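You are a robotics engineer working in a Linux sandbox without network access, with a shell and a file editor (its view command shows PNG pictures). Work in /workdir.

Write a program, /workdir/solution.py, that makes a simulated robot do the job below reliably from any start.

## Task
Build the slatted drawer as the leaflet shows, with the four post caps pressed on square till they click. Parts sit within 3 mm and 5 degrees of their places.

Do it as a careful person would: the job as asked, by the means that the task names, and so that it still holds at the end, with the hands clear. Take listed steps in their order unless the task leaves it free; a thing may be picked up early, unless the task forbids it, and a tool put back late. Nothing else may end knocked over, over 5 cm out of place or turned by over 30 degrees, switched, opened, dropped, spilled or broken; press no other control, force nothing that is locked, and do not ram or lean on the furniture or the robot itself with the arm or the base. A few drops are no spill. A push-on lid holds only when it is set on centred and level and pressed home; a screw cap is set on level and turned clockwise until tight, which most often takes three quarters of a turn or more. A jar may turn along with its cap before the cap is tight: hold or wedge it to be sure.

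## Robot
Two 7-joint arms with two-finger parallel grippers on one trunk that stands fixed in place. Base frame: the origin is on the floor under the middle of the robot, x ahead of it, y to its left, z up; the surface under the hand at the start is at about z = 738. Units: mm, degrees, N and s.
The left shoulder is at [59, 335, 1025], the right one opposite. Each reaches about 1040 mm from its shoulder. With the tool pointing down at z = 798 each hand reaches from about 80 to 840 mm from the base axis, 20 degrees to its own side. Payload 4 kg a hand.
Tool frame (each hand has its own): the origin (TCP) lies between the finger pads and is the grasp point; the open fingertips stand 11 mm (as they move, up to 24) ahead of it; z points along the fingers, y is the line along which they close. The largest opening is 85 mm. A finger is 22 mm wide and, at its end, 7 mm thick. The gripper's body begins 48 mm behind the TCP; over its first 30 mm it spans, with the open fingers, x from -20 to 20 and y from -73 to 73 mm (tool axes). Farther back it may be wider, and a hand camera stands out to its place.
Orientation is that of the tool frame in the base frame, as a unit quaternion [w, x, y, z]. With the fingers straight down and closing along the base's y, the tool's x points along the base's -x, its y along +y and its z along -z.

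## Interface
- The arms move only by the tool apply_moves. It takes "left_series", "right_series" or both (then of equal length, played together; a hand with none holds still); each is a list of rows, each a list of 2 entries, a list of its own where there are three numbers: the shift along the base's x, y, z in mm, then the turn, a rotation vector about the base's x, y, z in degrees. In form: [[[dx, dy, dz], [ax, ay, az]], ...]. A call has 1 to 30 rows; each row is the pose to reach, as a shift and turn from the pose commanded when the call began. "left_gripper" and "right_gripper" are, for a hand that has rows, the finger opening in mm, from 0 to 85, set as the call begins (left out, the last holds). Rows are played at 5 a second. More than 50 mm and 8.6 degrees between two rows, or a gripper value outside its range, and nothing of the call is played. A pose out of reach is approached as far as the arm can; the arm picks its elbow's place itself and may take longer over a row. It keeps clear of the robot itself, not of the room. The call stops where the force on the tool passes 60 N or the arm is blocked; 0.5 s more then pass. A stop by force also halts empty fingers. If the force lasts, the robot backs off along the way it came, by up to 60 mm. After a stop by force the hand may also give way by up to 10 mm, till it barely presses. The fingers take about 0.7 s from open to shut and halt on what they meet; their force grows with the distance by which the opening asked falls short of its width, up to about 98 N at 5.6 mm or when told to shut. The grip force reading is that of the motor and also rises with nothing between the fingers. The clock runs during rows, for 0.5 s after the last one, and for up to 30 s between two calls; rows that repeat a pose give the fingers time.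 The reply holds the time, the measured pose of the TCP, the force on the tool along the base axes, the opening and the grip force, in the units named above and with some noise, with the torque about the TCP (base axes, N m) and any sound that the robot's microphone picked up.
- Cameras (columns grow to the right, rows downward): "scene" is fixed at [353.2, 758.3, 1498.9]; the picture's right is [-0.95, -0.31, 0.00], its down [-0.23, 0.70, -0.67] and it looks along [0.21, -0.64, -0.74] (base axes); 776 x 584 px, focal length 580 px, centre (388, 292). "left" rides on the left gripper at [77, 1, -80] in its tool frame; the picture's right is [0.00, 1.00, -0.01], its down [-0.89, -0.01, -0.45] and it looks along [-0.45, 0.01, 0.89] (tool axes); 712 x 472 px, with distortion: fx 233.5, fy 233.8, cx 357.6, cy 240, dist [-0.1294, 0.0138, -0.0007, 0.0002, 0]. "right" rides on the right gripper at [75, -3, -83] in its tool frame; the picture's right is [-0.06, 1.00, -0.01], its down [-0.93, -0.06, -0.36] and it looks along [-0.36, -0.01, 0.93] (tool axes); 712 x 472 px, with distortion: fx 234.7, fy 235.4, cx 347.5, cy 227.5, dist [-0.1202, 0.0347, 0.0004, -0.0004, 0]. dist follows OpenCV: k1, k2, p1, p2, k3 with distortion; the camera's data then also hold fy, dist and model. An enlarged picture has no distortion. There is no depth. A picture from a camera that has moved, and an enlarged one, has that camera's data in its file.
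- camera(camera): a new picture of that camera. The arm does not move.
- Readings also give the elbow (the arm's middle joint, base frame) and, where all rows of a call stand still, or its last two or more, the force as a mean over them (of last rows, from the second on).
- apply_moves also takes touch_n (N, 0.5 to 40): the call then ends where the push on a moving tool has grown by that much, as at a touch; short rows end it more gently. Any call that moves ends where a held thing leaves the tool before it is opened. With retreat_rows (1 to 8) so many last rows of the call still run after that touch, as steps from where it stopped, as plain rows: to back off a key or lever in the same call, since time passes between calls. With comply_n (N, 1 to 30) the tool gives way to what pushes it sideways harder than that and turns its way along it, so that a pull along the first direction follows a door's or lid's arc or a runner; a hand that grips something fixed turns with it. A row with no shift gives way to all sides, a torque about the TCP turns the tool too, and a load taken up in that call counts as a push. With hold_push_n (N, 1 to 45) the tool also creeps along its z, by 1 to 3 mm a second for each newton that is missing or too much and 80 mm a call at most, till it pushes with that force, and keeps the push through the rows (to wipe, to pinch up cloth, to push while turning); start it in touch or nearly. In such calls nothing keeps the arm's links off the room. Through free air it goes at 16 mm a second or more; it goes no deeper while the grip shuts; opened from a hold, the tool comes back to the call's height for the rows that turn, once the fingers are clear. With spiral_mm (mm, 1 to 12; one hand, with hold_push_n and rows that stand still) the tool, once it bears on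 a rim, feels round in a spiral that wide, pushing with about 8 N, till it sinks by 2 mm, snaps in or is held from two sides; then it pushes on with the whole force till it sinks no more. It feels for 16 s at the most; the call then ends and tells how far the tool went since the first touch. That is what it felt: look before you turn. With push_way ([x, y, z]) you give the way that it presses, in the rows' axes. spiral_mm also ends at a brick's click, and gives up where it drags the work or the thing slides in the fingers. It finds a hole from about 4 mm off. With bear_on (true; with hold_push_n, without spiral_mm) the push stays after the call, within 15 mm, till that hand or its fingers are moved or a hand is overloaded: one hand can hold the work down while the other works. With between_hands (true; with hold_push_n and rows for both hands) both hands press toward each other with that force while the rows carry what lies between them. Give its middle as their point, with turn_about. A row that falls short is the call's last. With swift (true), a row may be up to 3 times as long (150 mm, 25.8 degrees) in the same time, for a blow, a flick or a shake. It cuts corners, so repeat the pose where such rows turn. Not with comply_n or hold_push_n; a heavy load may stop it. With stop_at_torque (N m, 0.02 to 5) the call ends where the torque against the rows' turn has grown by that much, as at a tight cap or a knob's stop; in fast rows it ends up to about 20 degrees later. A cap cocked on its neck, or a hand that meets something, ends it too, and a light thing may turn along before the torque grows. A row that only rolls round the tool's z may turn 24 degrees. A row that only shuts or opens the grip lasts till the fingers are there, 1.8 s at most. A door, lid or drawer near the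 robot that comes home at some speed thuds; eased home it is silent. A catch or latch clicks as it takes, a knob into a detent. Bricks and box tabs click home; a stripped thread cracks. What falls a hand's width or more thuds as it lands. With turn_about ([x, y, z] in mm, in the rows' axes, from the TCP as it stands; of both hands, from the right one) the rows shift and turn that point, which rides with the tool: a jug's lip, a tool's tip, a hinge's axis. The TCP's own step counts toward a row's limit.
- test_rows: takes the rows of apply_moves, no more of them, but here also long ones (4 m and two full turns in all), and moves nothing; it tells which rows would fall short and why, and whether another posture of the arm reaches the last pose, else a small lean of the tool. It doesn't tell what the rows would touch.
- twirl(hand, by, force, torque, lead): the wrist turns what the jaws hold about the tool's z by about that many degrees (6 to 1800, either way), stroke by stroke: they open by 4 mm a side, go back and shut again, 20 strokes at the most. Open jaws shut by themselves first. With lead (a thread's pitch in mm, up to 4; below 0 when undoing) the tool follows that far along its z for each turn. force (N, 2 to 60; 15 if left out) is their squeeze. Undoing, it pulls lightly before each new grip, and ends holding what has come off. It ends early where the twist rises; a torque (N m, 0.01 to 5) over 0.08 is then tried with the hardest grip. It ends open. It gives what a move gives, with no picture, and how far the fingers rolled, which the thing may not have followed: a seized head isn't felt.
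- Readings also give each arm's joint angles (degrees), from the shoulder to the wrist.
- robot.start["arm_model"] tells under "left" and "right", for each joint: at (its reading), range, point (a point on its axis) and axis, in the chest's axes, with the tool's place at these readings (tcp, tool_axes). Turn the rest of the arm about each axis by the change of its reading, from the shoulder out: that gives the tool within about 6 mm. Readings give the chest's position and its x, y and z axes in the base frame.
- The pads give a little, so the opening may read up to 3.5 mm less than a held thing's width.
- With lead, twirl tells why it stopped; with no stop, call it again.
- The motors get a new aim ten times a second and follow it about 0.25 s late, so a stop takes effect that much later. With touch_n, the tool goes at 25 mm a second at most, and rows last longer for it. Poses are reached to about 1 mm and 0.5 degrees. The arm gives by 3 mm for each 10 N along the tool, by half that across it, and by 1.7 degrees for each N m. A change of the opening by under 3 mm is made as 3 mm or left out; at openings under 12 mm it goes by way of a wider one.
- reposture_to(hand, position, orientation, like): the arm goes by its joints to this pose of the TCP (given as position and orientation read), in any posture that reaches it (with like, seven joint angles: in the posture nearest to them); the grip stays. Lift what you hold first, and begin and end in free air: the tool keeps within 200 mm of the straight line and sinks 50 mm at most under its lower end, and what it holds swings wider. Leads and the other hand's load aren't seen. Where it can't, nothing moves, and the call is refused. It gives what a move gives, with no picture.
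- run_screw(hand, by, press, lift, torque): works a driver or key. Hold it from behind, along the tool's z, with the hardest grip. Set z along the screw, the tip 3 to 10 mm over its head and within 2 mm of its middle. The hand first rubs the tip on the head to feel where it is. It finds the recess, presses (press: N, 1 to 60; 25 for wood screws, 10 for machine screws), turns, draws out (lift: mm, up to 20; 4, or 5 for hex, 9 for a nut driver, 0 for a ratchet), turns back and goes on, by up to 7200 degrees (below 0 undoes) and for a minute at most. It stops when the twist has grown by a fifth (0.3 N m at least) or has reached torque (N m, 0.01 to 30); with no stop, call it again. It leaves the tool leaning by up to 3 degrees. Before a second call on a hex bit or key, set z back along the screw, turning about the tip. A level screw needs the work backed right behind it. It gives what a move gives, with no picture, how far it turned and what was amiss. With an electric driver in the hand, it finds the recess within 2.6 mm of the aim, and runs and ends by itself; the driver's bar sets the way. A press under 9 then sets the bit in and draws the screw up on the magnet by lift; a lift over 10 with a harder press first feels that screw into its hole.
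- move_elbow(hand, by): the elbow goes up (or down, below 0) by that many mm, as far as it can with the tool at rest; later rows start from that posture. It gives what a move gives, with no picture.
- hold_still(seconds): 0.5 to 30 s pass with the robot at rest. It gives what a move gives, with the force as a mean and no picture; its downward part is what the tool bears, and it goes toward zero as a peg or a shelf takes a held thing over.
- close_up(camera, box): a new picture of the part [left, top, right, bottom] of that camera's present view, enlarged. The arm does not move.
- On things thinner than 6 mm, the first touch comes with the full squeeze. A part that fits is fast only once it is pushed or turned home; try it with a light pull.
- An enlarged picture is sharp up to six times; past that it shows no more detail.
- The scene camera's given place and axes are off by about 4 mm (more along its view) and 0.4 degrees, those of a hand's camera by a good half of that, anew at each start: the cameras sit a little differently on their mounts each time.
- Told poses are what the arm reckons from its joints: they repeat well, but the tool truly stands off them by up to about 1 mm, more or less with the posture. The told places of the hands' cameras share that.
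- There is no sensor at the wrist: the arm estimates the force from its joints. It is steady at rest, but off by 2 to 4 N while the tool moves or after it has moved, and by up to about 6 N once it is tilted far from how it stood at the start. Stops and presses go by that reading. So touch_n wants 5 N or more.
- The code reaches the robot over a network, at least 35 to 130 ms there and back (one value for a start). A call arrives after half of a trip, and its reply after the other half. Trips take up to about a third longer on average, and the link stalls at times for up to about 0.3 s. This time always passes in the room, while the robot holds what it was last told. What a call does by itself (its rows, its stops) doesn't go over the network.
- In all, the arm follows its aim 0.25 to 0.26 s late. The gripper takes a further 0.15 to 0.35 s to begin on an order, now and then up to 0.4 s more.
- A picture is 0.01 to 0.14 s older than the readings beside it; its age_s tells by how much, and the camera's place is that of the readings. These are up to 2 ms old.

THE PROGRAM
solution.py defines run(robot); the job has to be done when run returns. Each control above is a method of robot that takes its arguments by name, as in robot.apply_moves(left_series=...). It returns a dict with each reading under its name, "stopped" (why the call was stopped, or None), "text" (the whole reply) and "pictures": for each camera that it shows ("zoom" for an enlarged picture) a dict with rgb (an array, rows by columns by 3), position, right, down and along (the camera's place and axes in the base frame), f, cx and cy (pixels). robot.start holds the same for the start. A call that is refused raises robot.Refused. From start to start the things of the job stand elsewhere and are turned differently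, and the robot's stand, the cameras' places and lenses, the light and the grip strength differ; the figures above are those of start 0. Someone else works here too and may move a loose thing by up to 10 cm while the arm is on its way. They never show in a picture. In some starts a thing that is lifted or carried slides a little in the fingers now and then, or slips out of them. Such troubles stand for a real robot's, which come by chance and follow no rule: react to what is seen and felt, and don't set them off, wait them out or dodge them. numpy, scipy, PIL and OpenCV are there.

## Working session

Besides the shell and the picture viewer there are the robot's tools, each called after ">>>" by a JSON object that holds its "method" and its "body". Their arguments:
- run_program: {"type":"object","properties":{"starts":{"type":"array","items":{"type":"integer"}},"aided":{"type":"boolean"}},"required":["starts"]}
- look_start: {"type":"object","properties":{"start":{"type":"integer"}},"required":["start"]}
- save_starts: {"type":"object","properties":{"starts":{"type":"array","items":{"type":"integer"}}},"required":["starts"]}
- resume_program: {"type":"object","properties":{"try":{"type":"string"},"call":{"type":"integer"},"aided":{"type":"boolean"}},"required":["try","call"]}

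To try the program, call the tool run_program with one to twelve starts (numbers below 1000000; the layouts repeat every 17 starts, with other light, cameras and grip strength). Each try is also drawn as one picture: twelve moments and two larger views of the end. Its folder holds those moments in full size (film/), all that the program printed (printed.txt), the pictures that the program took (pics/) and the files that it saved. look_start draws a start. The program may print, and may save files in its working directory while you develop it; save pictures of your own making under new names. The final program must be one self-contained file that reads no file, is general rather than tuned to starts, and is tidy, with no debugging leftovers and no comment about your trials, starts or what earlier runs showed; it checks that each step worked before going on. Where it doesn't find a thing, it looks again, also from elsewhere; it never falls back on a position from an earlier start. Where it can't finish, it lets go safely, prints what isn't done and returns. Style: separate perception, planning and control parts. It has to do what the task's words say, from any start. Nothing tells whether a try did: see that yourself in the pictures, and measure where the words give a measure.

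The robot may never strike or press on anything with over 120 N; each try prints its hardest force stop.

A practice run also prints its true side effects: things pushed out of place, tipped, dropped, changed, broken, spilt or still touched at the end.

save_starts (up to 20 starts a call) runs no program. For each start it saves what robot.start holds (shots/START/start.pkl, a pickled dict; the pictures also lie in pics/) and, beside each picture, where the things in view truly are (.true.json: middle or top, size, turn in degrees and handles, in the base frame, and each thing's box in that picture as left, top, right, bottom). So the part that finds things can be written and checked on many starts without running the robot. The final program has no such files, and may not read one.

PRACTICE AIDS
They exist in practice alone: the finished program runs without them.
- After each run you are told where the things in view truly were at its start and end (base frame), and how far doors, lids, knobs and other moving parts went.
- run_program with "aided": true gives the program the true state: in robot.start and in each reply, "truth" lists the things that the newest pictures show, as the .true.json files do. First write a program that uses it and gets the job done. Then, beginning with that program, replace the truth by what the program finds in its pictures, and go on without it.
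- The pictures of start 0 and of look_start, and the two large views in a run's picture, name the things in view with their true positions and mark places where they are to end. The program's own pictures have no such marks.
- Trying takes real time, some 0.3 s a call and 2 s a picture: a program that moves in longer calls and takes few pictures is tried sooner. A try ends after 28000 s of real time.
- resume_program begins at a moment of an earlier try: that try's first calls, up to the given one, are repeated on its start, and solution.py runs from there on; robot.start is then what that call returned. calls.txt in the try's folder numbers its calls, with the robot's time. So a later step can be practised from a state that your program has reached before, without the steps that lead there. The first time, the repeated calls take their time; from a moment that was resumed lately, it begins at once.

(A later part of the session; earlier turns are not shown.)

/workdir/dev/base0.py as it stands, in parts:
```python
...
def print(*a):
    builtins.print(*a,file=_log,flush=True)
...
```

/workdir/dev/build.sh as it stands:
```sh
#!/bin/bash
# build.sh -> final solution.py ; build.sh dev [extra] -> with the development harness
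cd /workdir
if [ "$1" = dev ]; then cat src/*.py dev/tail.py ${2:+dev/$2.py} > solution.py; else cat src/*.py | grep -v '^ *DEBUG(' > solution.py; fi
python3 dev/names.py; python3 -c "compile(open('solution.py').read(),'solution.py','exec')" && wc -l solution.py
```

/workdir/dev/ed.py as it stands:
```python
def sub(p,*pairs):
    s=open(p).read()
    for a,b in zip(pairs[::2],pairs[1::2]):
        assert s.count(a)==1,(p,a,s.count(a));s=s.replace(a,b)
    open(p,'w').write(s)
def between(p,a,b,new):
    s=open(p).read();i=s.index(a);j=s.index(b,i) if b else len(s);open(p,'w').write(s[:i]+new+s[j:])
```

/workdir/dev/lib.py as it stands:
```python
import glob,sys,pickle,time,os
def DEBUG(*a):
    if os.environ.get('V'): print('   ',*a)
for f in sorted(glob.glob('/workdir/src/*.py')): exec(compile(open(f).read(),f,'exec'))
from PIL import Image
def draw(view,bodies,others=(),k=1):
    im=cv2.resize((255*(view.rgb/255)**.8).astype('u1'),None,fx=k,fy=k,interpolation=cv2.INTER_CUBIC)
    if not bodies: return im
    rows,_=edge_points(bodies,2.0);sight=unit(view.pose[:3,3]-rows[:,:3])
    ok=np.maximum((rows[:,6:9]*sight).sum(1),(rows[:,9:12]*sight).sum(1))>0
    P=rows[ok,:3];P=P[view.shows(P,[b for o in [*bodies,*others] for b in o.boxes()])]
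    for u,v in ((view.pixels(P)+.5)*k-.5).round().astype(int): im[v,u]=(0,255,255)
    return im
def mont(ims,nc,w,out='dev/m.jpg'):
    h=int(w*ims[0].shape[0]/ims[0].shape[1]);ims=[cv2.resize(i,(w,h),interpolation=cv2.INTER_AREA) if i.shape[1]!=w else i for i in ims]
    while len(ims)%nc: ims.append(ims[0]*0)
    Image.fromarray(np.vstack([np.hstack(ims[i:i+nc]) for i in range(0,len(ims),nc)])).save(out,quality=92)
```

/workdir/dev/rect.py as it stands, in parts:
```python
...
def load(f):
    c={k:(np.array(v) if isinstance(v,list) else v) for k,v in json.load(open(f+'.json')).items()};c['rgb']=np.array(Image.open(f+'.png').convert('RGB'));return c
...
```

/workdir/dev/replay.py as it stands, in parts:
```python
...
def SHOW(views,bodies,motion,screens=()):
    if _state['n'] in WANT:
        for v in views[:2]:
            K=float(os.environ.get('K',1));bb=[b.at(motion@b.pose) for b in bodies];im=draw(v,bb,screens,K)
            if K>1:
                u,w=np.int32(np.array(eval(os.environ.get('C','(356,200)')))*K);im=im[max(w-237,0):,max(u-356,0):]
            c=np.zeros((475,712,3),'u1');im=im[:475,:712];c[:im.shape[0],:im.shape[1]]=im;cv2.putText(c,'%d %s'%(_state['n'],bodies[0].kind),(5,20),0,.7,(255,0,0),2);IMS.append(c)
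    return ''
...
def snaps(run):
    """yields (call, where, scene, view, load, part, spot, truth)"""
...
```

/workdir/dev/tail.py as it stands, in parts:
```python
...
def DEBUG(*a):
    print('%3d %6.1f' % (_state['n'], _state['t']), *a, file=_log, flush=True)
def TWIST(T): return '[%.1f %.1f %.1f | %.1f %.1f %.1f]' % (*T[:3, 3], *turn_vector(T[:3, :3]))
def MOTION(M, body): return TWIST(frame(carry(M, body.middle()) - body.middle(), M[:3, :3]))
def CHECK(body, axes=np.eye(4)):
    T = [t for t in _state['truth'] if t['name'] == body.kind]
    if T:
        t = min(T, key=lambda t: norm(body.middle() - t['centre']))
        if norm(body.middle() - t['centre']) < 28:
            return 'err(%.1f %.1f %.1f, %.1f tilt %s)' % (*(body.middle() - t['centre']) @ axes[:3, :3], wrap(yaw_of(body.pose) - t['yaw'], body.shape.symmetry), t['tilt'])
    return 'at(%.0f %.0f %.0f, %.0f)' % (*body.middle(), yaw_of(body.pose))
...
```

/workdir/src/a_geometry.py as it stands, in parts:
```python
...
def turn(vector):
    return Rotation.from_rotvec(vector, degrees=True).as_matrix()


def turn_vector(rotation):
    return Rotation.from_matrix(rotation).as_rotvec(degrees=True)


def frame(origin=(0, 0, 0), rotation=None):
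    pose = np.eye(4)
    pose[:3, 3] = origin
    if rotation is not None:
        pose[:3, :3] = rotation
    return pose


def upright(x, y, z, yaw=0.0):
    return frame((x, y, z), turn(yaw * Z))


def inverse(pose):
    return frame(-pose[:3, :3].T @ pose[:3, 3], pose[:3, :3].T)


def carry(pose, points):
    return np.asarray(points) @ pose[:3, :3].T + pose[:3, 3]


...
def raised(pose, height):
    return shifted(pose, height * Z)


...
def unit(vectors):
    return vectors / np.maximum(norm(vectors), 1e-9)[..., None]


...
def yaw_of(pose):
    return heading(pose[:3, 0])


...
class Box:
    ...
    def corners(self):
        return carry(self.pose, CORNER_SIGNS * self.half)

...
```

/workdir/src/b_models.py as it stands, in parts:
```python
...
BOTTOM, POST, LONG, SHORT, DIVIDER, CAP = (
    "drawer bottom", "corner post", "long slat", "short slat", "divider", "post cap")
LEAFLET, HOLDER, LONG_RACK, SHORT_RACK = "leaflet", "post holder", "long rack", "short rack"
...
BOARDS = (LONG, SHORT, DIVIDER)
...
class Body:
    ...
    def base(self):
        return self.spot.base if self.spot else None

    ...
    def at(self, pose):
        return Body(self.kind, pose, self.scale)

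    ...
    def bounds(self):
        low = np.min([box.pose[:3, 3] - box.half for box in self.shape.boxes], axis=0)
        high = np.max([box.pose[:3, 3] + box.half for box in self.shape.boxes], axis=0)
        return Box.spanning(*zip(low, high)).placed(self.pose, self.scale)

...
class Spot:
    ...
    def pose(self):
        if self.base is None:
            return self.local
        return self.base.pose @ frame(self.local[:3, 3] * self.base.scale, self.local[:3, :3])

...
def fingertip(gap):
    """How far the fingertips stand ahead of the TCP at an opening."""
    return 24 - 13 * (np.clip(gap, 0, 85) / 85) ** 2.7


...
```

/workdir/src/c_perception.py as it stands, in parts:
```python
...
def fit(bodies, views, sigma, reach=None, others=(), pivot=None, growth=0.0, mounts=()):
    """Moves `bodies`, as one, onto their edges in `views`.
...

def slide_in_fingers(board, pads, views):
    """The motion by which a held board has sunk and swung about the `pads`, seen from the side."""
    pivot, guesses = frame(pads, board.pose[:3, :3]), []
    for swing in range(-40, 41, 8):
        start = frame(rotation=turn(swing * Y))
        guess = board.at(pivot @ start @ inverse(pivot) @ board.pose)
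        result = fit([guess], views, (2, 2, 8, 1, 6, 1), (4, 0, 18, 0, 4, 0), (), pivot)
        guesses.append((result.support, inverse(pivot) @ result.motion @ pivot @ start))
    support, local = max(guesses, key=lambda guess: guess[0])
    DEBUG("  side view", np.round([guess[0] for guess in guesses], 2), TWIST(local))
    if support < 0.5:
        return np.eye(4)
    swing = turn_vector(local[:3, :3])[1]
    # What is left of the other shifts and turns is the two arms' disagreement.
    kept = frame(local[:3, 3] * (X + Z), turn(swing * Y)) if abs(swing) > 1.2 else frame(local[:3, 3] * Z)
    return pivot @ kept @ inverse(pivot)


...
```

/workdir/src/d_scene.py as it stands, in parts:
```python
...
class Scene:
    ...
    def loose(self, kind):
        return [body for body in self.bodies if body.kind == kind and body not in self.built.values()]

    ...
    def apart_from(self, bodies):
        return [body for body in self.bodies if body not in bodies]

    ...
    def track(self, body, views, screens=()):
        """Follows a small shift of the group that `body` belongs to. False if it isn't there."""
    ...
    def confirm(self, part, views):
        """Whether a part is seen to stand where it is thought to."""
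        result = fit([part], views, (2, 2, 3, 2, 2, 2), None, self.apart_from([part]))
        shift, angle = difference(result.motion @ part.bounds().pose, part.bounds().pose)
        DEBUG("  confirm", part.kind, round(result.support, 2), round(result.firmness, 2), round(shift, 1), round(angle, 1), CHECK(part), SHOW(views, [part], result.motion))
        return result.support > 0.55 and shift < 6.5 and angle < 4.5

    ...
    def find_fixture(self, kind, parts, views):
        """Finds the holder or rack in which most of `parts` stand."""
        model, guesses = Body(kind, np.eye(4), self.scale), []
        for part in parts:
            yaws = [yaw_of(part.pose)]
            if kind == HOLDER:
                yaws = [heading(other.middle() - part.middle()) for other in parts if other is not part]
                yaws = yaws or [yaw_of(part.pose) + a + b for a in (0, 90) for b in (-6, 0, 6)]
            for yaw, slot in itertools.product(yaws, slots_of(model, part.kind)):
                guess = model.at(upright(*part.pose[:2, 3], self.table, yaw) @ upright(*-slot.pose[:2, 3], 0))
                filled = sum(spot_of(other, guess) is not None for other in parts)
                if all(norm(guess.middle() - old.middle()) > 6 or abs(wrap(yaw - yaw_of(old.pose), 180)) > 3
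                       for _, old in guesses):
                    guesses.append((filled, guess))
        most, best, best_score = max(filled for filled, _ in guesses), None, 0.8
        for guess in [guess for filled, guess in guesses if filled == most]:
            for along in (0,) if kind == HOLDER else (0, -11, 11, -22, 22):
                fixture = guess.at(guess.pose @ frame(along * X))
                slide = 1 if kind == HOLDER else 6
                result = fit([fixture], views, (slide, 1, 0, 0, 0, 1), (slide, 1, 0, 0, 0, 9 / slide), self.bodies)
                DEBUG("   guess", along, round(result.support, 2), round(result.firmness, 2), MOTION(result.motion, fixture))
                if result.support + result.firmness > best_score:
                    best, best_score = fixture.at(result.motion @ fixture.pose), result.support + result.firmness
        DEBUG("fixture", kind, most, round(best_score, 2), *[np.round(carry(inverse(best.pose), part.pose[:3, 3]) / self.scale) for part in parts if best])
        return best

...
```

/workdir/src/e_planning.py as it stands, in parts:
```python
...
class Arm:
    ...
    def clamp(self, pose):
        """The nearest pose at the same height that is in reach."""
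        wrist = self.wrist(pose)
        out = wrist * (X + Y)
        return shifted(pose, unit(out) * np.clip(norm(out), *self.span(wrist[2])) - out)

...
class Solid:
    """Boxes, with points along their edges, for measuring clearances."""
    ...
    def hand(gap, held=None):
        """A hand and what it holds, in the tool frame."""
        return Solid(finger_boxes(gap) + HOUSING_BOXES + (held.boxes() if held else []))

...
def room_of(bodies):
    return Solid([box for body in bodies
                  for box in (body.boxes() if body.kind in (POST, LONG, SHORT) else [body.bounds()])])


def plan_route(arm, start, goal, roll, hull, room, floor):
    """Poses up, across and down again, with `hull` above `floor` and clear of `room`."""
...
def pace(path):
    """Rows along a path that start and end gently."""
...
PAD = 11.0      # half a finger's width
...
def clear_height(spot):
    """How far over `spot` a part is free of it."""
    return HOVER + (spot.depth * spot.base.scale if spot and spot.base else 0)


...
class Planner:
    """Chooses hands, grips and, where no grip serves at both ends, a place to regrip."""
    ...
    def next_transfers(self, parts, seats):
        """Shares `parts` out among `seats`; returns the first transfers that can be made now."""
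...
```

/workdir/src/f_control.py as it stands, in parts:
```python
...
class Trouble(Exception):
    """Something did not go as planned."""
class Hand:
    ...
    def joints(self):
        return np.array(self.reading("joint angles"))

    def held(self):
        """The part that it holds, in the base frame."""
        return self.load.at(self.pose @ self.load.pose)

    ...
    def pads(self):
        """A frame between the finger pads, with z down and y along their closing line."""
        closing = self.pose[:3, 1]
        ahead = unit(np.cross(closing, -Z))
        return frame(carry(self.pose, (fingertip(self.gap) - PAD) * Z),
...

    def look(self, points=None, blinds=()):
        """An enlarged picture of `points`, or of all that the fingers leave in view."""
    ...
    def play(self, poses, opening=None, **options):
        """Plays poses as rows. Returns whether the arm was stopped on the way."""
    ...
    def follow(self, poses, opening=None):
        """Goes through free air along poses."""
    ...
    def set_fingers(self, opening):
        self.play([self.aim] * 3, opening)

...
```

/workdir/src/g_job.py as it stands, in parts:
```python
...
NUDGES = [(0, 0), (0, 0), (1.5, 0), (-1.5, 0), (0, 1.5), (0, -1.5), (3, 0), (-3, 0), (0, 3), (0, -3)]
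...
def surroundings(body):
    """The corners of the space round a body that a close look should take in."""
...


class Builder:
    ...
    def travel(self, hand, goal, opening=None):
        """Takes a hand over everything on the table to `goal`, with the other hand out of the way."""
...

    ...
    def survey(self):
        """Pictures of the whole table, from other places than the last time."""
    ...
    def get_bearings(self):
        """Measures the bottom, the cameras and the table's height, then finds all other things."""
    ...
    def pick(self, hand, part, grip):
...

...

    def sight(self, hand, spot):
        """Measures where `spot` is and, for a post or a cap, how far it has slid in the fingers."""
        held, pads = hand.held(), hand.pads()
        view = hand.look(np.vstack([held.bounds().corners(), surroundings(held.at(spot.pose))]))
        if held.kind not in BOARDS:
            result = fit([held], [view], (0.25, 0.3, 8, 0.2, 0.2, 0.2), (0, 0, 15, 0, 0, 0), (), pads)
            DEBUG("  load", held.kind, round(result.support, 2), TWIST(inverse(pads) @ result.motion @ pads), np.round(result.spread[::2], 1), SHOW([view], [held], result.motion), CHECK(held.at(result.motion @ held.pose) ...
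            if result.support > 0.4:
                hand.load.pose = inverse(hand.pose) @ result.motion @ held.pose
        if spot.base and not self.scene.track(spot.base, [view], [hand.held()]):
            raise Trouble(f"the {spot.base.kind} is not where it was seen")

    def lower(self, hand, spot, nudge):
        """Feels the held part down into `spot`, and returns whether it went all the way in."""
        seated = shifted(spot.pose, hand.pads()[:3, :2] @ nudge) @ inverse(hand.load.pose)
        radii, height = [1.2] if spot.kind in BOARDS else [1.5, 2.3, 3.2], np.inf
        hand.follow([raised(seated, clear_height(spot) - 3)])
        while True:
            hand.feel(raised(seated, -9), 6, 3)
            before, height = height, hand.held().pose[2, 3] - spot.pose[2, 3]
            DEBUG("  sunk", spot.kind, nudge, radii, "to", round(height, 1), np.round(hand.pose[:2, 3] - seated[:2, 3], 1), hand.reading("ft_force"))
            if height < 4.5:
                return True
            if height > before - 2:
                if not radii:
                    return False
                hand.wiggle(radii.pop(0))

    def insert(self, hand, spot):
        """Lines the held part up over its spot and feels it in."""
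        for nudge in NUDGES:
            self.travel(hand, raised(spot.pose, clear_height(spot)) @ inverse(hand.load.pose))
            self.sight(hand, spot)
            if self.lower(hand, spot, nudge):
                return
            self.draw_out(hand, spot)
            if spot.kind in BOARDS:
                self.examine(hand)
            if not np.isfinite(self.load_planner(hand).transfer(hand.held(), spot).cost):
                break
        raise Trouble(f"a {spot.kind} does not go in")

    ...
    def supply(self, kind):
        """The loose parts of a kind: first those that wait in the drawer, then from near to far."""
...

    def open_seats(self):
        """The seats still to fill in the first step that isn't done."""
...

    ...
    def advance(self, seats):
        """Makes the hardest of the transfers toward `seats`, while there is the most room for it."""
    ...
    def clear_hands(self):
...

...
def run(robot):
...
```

```bash
cd /workdir && sed -n '/^20[0-9] /,/^221 /p' runs/014_start111/log.txt | cut -c1-170 | tail -22; for r in 104 107 113 111; do echo == $r; grep -B3 -A3 "side view" runs/014_start$r/log.txt | cut -c1-200 | sed -E 's/side view \[[^]]*\]/side view/' | head -16; done
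```

```text
   leaflet at(940 42 853, -3) 
   post holder at(653 -283 748, 126) 
   long rack at(460 432 750, 82) 
   short rack at(678 386 751, 77) 
   post cap err(0.7 -0.2 0.3, 0.2 tilt 0) 
   post cap err(2.3 -0.1 -0.5, 0.0 tilt 0) 
   post cap at(494 -442 744, 79) 
   post cap at(362 -25 744, 11) 
   corner post err(1.6 0.8 -0.6, 0.3 tilt 0) 
   corner post err(0.7 0.5 -0.7, 0.3 tilt 0) 
   corner post err(0.2 -0.2 -0.1, 0.3 tilt 0) 
   corner post err(1.1 0.0 0.1, 0.3 tilt 0) 
   short slat err(0.7 -0.1 -1.5, 0.3 tilt 0) 
   short slat err(0.2 0.6 -2.2, 0.3 tilt 0) 
   long slat err(1.4 0.8 -1.8, 0.3 tilt 0) 
   divider err(0.2 -0.6 -0.2, 0.1 tilt 0) 
   short slat err(0.6 -0.0 -1.8, 0.3 tilt 0) 
   long slat err(0.4 0.7 -2.2, 0.3 tilt 0) 
   long slat err(1.4 -1.0 -2.0, 0.3 tilt 0)
470  834.0 TROUBLE no long slat can be taken to its place
472  845.1    ! reposture_to 
472  845.1 END cpu 65 n=15 worst shift 320.6 divider yaw 83 divider tilt 0 corner post
== 104
212  434.1   sunk long slat (0, 0) [1.2] to 97.2 [ 1.1 -0. ] [0.8, 0.6, -0.5]
213  435.2   sunk long slat (0, 0) [1.2] to 96.9 [ 1.  -0.2] [-0.2, 0.2, 1.2]
215  440.5   sunk long slat (0, 0) [] to 96.1 [0.8 0.5] [-0.7, 1.9, 0.6]
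219  449.9   side view [0.2 -0.3 0.4 | -0.1 -0.1 0.2]
219  449.9   examine 0.0 [0.0 0.3 0.3 | 0.0 0.0 0.0]  err(0.2 0.2 0.3, -0.2 tilt 45)
222  457.8   track drawer bottom 0.85 0.83 [0.1 0.0 -1.8 | -0.1 -0.1 0.1] [0.1 0.1 0.2] 
225  468.3   sunk long slat (0, 0) [1.2] to 2.2 [-1.  -0.3] [-2.8, 0.6, 0.0]
== 107
195  394.1   sunk long slat (0, 0) [1.2] to 45.7 [ 1.  -0.3] [-0.9, -1.9, 0.6]
196  395.2   sunk long slat (0, 0) [1.2] to 46.2 [ 0.4 -0.3] [-0.6, -1.5, 1.5]
198  400.5   sunk long slat (0, 0) [] to 44.3 [ 1.2 -0.3] [0.0, -2.1, 0.1]
202  409.9   side view [0.1 0.0 -12.2 | 0.8 -11.2 0.7]
202  409.9   examine 0.0 [2.8 -13.3 -13.2 | -0.0 -7.9 7.9]  err(0.0 -0.3 0.5, 0.0 tilt 47)
205  418.1   track drawer bottom 0.82 0.77 [-0.2 0.2 -1.0 | 0.1 0.3 0.1] [0.1 0.1 0.1] 
207  424.8   sunk long slat (0, 0) [1.2] to 1.2 [ 0.3 -0. ] [0.6, -1.2, 3.2]
== 113
151  296.8   sunk long slat (0, 0) [1.2] to 86.0 [ 0.8 -0. ] [-1.1, 1.6, 1.3]
152  298.0   sunk long slat (0, 0) [1.2] to 86.0 [ 1.1 -0.1] [-1.6, 0.7, 0.7]
154  303.2   sunk long slat (0, 0) [] to 85.1 [1.2 0.4] [-1.1, 0.2, 3.0]
158  312.0   side view [1.0 0.1 -0.7 | 0.1 -4.6 0.7]
158  312.0   examine 0.0 [1.9 -2.5 -2.5 | 0.0 -3.3 3.2]  err(1.0 -0.1 0.7, -0.3 tilt 45)
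161  319.1   track drawer bottom 0.94 0.94 [-0.0 -0.1 -0.5 | 0.1 -0.1 -0.0] [0.1 0.1 0.2] 
163  322.7   sunk long slat (0, 0) [1.2] to 89.2 [-0.2 -0.2] [0.1, -0.2, 0.8]
--
165  325.9   sunk long slat (0, 0) [1.2] to 76.5 [-0.6 -0.5] [0.0, 1.0, 0.8]
168  335.0   sunk long slat (0, 0) [] to 23.0 [-0.4 -0.6] [-1.9, 1.5, -0.1]
169  336.2   sunk long slat (0, 0) [] to 23.0 [ 0.4 -0.2] [-2.1, 1.6, 0.8]
173  347.5   side view [2.4 0.2 -0.2 | 0.3 18.0 0.5]
173  347.5   examine 0.0 [-0.2 7.7 7.8 | 0.1 12.8 -12.7]  err(1.0 -0.5 0.2, 0.0 tilt 46)
176  354.6   track drawer bottom 0.93 0.93 [0.2 -0.0 -0.8 | 0.1 -0.1 0.2] [0.1 0.1 0.2] 
179  364.7   sunk long slat (1.5, 0) [1.2] to 0.8 [ 0.3 -0. ] [-0.2, -0.1, -0.2]
== 111
338  628.4   sunk long slat (0, 0) [1.2] to 15.1 [0.2 0.3] [-1.0, -1.6, 2.1]
339  629.8   sunk long slat (0, 0) [1.2] to 15.2 [0.6 0.3] [-1.3, -1.7, 1.3]
341  635.2   sunk long slat (0, 0) [] to 15.0 [ 0.4 -0.7] [-1.5, -0.2, 0.7]
346  647.4   side view [-2.6 0.3 -0.3 | 0.1 -12.5 1.0]
346  647.4   examine 0.0 [1.4 5.1 5.1 | -0.0 8.8 -8.8]  err(1.5 -0.6 -0.7, 0.1 tilt 46)
349  655.7   track drawer bottom 0.84 0.81 [-0.5 -1.1 -1.8 | -0.2 -0.2 0.1] [0.1 0.1 0.1] 
351  661.4   sunk long slat (0, 0) [1.2] to 14.4 [-0.1  0.1] [-1.4, 0.0, 2.4]
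352  662.8   sunk long slat (0, 0) [1.2] to 14.2 [ 0.4 -0.1] [-1.5, 0.4, 1.7]
354  668.2   sunk long slat (0, 0) [] to 14.3 [ 0.2 -0.4] [-1.2, 0.4, 1.4]
359  680.7   side view [-1.9 -0.1 0.9 | -0.0 -12.8 0.7]
359  680.7   examine 0.0 [2.3 5.5 5.5 | 0.0 9.1 -9.1]  err(1.3 -1.2 -0.1, -0.5 tilt 50)
362  689.1   track drawer bottom 0.85 0.8 [0.1 -0.3 -2.5 | -0.2 -0.2 0.0] [0.1 0.1 0.1] 
364  695.8   sunk long slat (1.5, 0) [1.2] to 0.6 [0.2 0.2] [-2.2, 0.2, 2.0]
```

```bash
cd /workdir && cat > /tmp/a.py <<'EOF'
exec(open('/workdir/dev/replay.py').read())
from multiprocessing import Pool
def one(run):
    L=open(f'runs/{run}/log.txt').read().split('\n');out=[]
    for s in snaps(run):
        if s.where[0]=='sight' and s.load.kind==LONG and s.spot.base.kind==BOTTOM:
            v=s.mk();held=s.load.at(s.tool@s.load.pose)
            closing=s.tool[:3,1];ahead=unit(np.cross(closing,-Z));pads=frame(carry(s.tool,(fingertip(s.gap)-PAD)*Z),np.column_stack([ahead,closing,np.cross(ahead,closing)]))
            r=fit([held],[v],(1,0.5,6,0.5,4,0.5),(0,0,12,0,0,0),(),pads)
            before=s.spot.pose.copy();s.S.track(s.spot.base,[v],[held]);d=inverse(before)@s.spot.pose
            sunk=[l.split(' to ')[1].split()[0] for l in L if 'sunk long' in l and s.i<int(l.split()[0])<s.i+8]
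            ends=[carry(inverse(pads),carry(r.motion@held.pose,(e*108*held.scale,0,0)))[1]-carry(inverse(pads),carry(held.pose,(e*108*held.scale,0,0)))[1] for e in (1,-1)]
            out.append('%s %d %s sup %.2f %s ends %s off %.0f sunk %s'%(run[9:],s.i,s.side[0],r.support,TWIST(inverse(pads)@r.motion@pads),np.round(ends,1),-carry(inverse(pads),held.pose[:3,3])[0],sunk))
    return out
with Pool(2) as P:
    for o in P.map(one,[r[5:] for r in sorted(glob.glob('runs/014*'))]): print('\n'.join(o))
EOF
OMP_NUM_THREADS=1 python3 /tmp/a.py
```

```text
102 157 l sup 1.00 [-0.1 -0.1 -0.0 | -0.0 0.9 0.0] ends [-0.2 -0.1] off 33 sunk ['-0.6']
102 171 l sup 1.00 [0.2 -0.1 -0.3 | 0.0 0.9 -0.0] ends [-0.  -0.2] off 32 sunk ['0.6']
102 211 l sup 1.00 [-0.3 0.2 2.6 | -0.0 1.2 0.0] ends [0.2 0.2] off 33 sunk ['0.8']
102 237 l sup 1.00 [0.0 0.0 1.8 | -0.0 1.0 0.0] ends [ 0.1 -0.1] off 33 sunk ['0.0']
104 182 l sup 0.95 [0.9 0.3 -7.8 | 0.0 -0.7 0.4] ends [ 0.8 -0.7] off 38 sunk ['-0.7']
104 210 l sup 0.99 [0.6 -0.4 -3.2 | -0.0 -1.2 -0.0] ends [-0.4 -0.4] off 37 sunk ['97.2', '96.9', '96.1']
104 222 l sup 1.00 [0.5 0.2 0.7 | 0.0 0.2 -0.0] ends [0.1 0.2] off 37 sunk ['2.2']
104 262 l sup 1.00 [0.4 -0.5 -0.7 | -0.1 -0.4 -0.2] ends [-0.8  0.1] off 38 sunk ['-1.0']
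104 275 l sup 0.96 [0.2 -0.2 3.3 | 0.0 -2.5 0.2] ends [ 0.1 -0.8] off 37 sunk ['0.6']
106 142 r sup 1.00 [0.1 -0.1 -0.8 | -0.0 1.9 -0.1] ends [-0.3  0.1] off 37 sunk ['3.5']
106 172 r sup 1.00 [0.0 -0.3 -0.8 | -0.1 -0.3 -0.1] ends [-0.4 -0.1] off 37 sunk ['1.2']
106 201 r sup 0.98 [0.1 -0.4 0.1 | -0.0 -0.2 -0.0] ends [-0.4 -0.2] off 37 sunk ['0.1']
106 215 l sup 0.88 [0.3 0.2 -1.5 | -0.0 0.2 -0.3] ends [ 0.9 -0.2] off 37 sunk ['2.7']
107 123 l sup 0.95 [0.2 -0.0 5.6 | 0.1 -0.6 0.2] ends [ 0.2 -0.5] off 35 sunk ['-0.7']
107 137 l sup 0.99 [0.4 -0.0 -1.0 | 0.0 0.6 0.1] ends [ 0.  -0.2] off 35 sunk ['0.9']
107 193 l sup 0.94 [0.9 0.6 6.9 | 0.4 8.4 -0.2] ends [0.1 0.9] off 35 sunk ['45.7', '46.2', '44.3']
107 205 l sup 0.97 [0.3 -0.1 3.1 | 0.1 -1.0 -0.2] ends [-0.5  0.2] off 37 sunk ['1.2']
107 218 l sup 0.97 [0.8 0.4 -6.1 | 0.1 -0.3 -0.1] ends [0.3 0.5] off 35 sunk ['0.9']

109 155 l sup 0.95 [0.8 0.4 -3.3 | 0.2 1.1 0.2] ends [-0.   0.5] off 33 sunk ['-1.4']
109 169 l sup 0.96 [-0.1 0.2 1.3 | 0.3 1.3 0.1] ends [ 0.1 -0.1] off 33 sunk ['-0.2']
109 223 l sup 0.91 [0.3 0.1 4.0 | 0.2 -0.5 0.1] ends [ 0.2 -0.2] off 33 sunk ['0.4']
109 236 l sup 0.82 [-0.3 0.1 1.9 | 0.2 -0.5 -0.0] ends [ 0.1 -0. ] off 33 sunk ['0.9']
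111 124 l sup 0.95 [-0.6 0.2 4.0 | 0.0 0.4 -0.1] ends [0.1 0.3] off 34 sunk ['-0.7']
111 201 l sup 0.96 [-0.6 -0.0 1.7 | -0.1 0.4 -0.2] ends [-0.2  0.4] off 34 sunk ['0.9']
111 322 l sup 0.92 [-0.8 0.3 5.9 | -0.0 1.1 -0.3] ends [-0.1  1.1] off 34 sunk ['2.3']
111 336 l sup 0.97 [0.2 -0.6 -3.2 | -0.1 -0.4 -0.3] ends [ 0.1 -0.9] off 34 sunk ['15.1', '15.2', '15.0']
111 349 l sup 0.98 [-0.8 -0.2 1.3 | -0.1 2.2 -0.4] ends [ 0.7 -0.6] off 31 sunk ['14.4', '14.2', '14.3']
111 362 l sup 0.93 [-1.3 -0.1 1.8 | -0.0 0.1 -0.1] ends [ 0.  -0.2] off 30 sunk ['0.6']
113 121 l sup 1.00 [0.2 -0.2 -0.9 | -0.0 0.0 -0.2] ends [-0.4  0.2] off 35 sunk ['-0.6']
113 149 l sup 0.99 [0.3 -0.7 -0.4 | -0.2 4.0 -0.0] ends [-0.6 -0.5] off 35 sunk ['86.0', '86.0', '85.1']
113 161 l sup 0.97 [0.1 -0.1 0.0 | -0.1 2.4 -0.3] ends [-0.5  0.7] off 35 sunk ['89.2', '78.0', '76.5', '23.0']
113 176 l sup 1.00 [-1.3 -0.1 -0.3 | -0.0 1.5 -0.2] ends [-0.3  0.3] off 32 sunk ['0.8']
113 218 l sup 0.98 [-0.0 -0.1 0.2 | 0.0 0.5 -0.1] ends [-0.3  0. ] off 35 sunk ['0.4']
113 231 l sup 0.97 [-0.3 -0.0 -0.2 | 0.0 0.4 -0.1] ends [-0.2  0.2] off 34 sunk ['1.3']
114 157 l sup 0.97 [0.0 -0.3 2.3 | -0.1 0.9 -0.1] ends [-0.4  0. ] off 34 sunk ['-0.4']
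114 171 l sup 0.97 [-0.4 -0.3 0.7 | -0.0 0.6 -0.1] ends [ 0.  -0.5] off 34 sunk ['-0.5']
114 212 l sup 0.96 [-0.2 -0.1 2.0 | -0.0 0.7 -0.1] ends [ 0.2 -0.3] off 34 sunk ['0.6']
114 225 l sup 1.00 [-0.5 0.0 2.2 | 0.0 0.8 -0.1] ends [ 0.2 -0.1] off 34 sunk ['1.6']
116 135 l sup 0.99 [-0.0 0.2 -0.2 | 0.0 2.0 -0.1] ends [0.4 0. ] off 32 sunk ['1.1']
116 149 l sup 1.00 [0.0 0.1 -1.0 | 0.0 0.3 -0.0] ends [0.1 0.1] off 32 sunk ['1.6']
116 204 l sup 0.98 [-0.1 0.1 2.0 | -0.0 0.9 -0.0] ends [0.2 0.1] off 32 sunk ['-0.1']
116 217 l sup 0.92 [-0.6 -0.0 5.8 | -0.2 -2.8 -0.2] ends [ 0.4 -0.1] off 32 sunk ['0.7']
117 146 r sup 1.00 [0.5 0.4 -3.1 | -0.0 -0.1 0.0] ends [0.4 0.3] off 37 sunk ['-0.7']
117 161 l sup 0.99 [0.2 0.0 -0.3 | 0.0 0.1 -0.1] ends [ 0.4 -0.1] off 36 sunk ['0.2']
117 230 r sup 0.98 [-0.0 0.4 -0.9 | 0.0 -0.6 0.1] ends [0.5 0.2] off 37 sunk ['-0.4']
117 244 l sup 0.96 [-0.2 0.1 1.7 | -0.0 0.8 -0.3] ends [-0.3  0.8] off 37 sunk ['0.4']
118 154 l sup 0.99 [-0.5 0.3 0.9 | 0.1 -0.1 0.5] ends [-1.   0.9] off 37 sunk ['0.0']
118 168 l sup 0.95 [0.5 0.2 -3.8 | 0.1 1.2 0.1] ends [-0.   0.3] off 36 sunk ['1.3']
118 196 l sup 0.98 [-0.0 -0.1 1.2 | 0.0 -0.8 0.3] ends [ 0.2 -0.9] off 37 sunk ['-1.4']
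118 236 l sup 0.94 [0.3 0.2 0.2 | 0.1 0.9 0.1] ends [-0.2  0.4] off 37 sunk ['0.4']
```

```bash
cd /workdir && python3 - <<'EOF'
exec(open('dev/ed.py').read())
sub('src/d_scene.py','''                slide = 1 if kind == HOLDER else 6
                result = fit([fixture], views, (slide, 1, 0, 0, 0, 1), (slide, 1, 0, 0, 0, 9 / slide), self.bodies)
                DEBUG("   guess", along, round(result.support, 2), round(result.firmness, 2), MOTION(result.motion, fixture))
''','''                result = fit([fixture], views, doubt, doubt, self.bodies)
''','''        most, best, best_score = max(filled for filled, _ in guesses), None, 0.8
''','''        most, best, best_score = max(filled for filled, _ in guesses), None, 0.8
        doubt = (2, 5, 0, 0, 0, 3) if kind == HOLDER else (6, 0, 0, 0, 0, 1)
''','''        result = fit([part], views, (2, 2, 3, 2, 2, 2), None, self.apart_from([part]))
''','''        result = fit([part], views, (0.7, 0.7, 1, 0.4, 0.4, 0.4), None, self.apart_from([part]))
''','return result.support > 0.55 and shift < 6.5 and angle < 4.5','return result.support > 0.48 and shift < 5.5 and angle < 4')
sub('src/c_perception.py','''def slide_in_fingers(board''','''def shift_in_fingers(part, pads, view):
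    """How a held part lies otherwise than was thought, as far as the hand's own camera can tell.

    Returns that motion, and whether a board also seems to have sunk or swung about the `pads`.
    """
    if part.kind not in BOARDS:
        result = fit([part], [view], (0.25, 0.3, 8, 0.2, 0.2, 0.2), (0, 0, 15, 0, 0, 0), (), pads)
        DEBUG("  load", part.kind, round(result.support, 2), TWIST(inverse(pads) @ result.motion @ pads), np.round(result.spread[::2], 1), SHOW([view], [part], result.motion), CHECK(part.at(result.motion @ part.pose), pads))
        return result.motion if result.support > 0.4 else np.eye(4), False
    result = fit([part], [view], (1, 0.5, 6, 0.5, 4, 0.5), (0, 0, 12, 0, 0, 0), (), pads)
    local = inverse(pads) @ result.motion @ pads
    shift, swing = local[:3, 3], turn_vector(local[:3, :3])
    DEBUG("  load", part.kind, round(result.support, 2), TWIST(local))
    if result.support < 0.7:
        return np.eye(4), True
    kept = frame(shift * Y, turn(swing * (X + Z) / 2))
    return pads @ kept @ inverse(pads), abs(swing[1]) > 3.5 or abs(shift[2]) > 9


def slide_in_fingers(board''')
between('src/g_job.py','    def sight(self','    def lower(self','''    def sight(self, hand, spot):
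        """Measures where `spot` and the held part are. Returns whether that part is in doubt."""
        held = hand.held()
        view = hand.look(np.vstack([held.bounds().corners(), surroundings(held.at(spot.pose))]))
        motion, doubtful = shift_in_fingers(held, hand.pads(), view)
        hand.load.pose = inverse(hand.pose) @ motion @ held.pose
        if spot.base and not self.scene.track(spot.base, [view], [hand.held()]):
            raise Trouble(f"the {spot.base.kind} is not where it was seen")
        return doubtful

''')
sub('src/g_job.py','''        for nudge in NUDGES:
            self.travel(hand, raised(spot.pose, clear_height(spot)) @ inverse(hand.load.pose))
            self.sight(hand, spot)
            if self.lower(hand, spot, nudge):
                return
''','''        for attempt, nudge in enumerate(NUDGES):
            self.travel(hand, raised(spot.pose, clear_height(spot)) @ inverse(hand.load.pose))
            doubtful = self.sight(hand, spot)
            if (attempt or not doubtful) and self.lower(hand, spot, nudge):
                return
''')
EOF
cat > dev/x4.py <<'EOF'

# experiment: builds part of the drawer, lets some parts fall on their way, and surveys
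def _run(robot):
    B = Builder(robot); B.get_bearings(); S = B.scene
    rng = np.random.default_rng(int(abs(robot.start['right_position'][0] * 1000 + S.scale * 1e6)))
    stage = rng.choice([1, 2, 2, 3, 5, 7, 9]); DEBUG('STAGE', stage)
    while len(S.built) < stage: B.advance(B.open_seats())
    for kind in (POST, LONG, SHORT, DIVIDER, CAP):
        if not S.loose(kind): continue
        seats = [s for st in B.steps for s in st if s.kind == kind and s not in S.built]
        ways = Planner(S, B.hands, kind).next_transfers(B.supply(kind)[:1], seats[:1])
        if not ways: continue
        w = ways[0]; h = w.hand
        try:
            B.pick(h, w.part, w.grip)
            goal = h.arm.clamp(raised(upright(*seats[0].pose[:3, 3], yaw_of(w.spot.pose)), clear_height(seats[0]) + 10) @ inverse(h.load.pose))
            route = pace([h.aim, *plan_route(h.arm, h.aim, goal, h.joints[6], Solid.hand(h.gap, h.load), room_of(S.bodies), S.table + 150 * S.scale)])
            k = rng.integers(2, len(route) - 2); DEBUG('DROP', kind, k, len(route))
            h.play(route[:k]); h.load = None
            h.play(route[k:k + 3], h.grip.opening + 20); h.follow([h.arm.clamp(raised(h.aim, 60))])
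        except Trouble as t:
            DEBUG('TROUBLE', t); h.load = None; h.set_fingers(50)
    B.clear_hands(); B.survey()
EOF
dev/build.sh dev x4; python3 -c "import cv2;print(cv2.__version__,cv2.createLineSegmentDetector())"
```

```text
2080 solution.py
4.12.0 < cv2.LineSegmentDetector 0x7f2420458c10>
```

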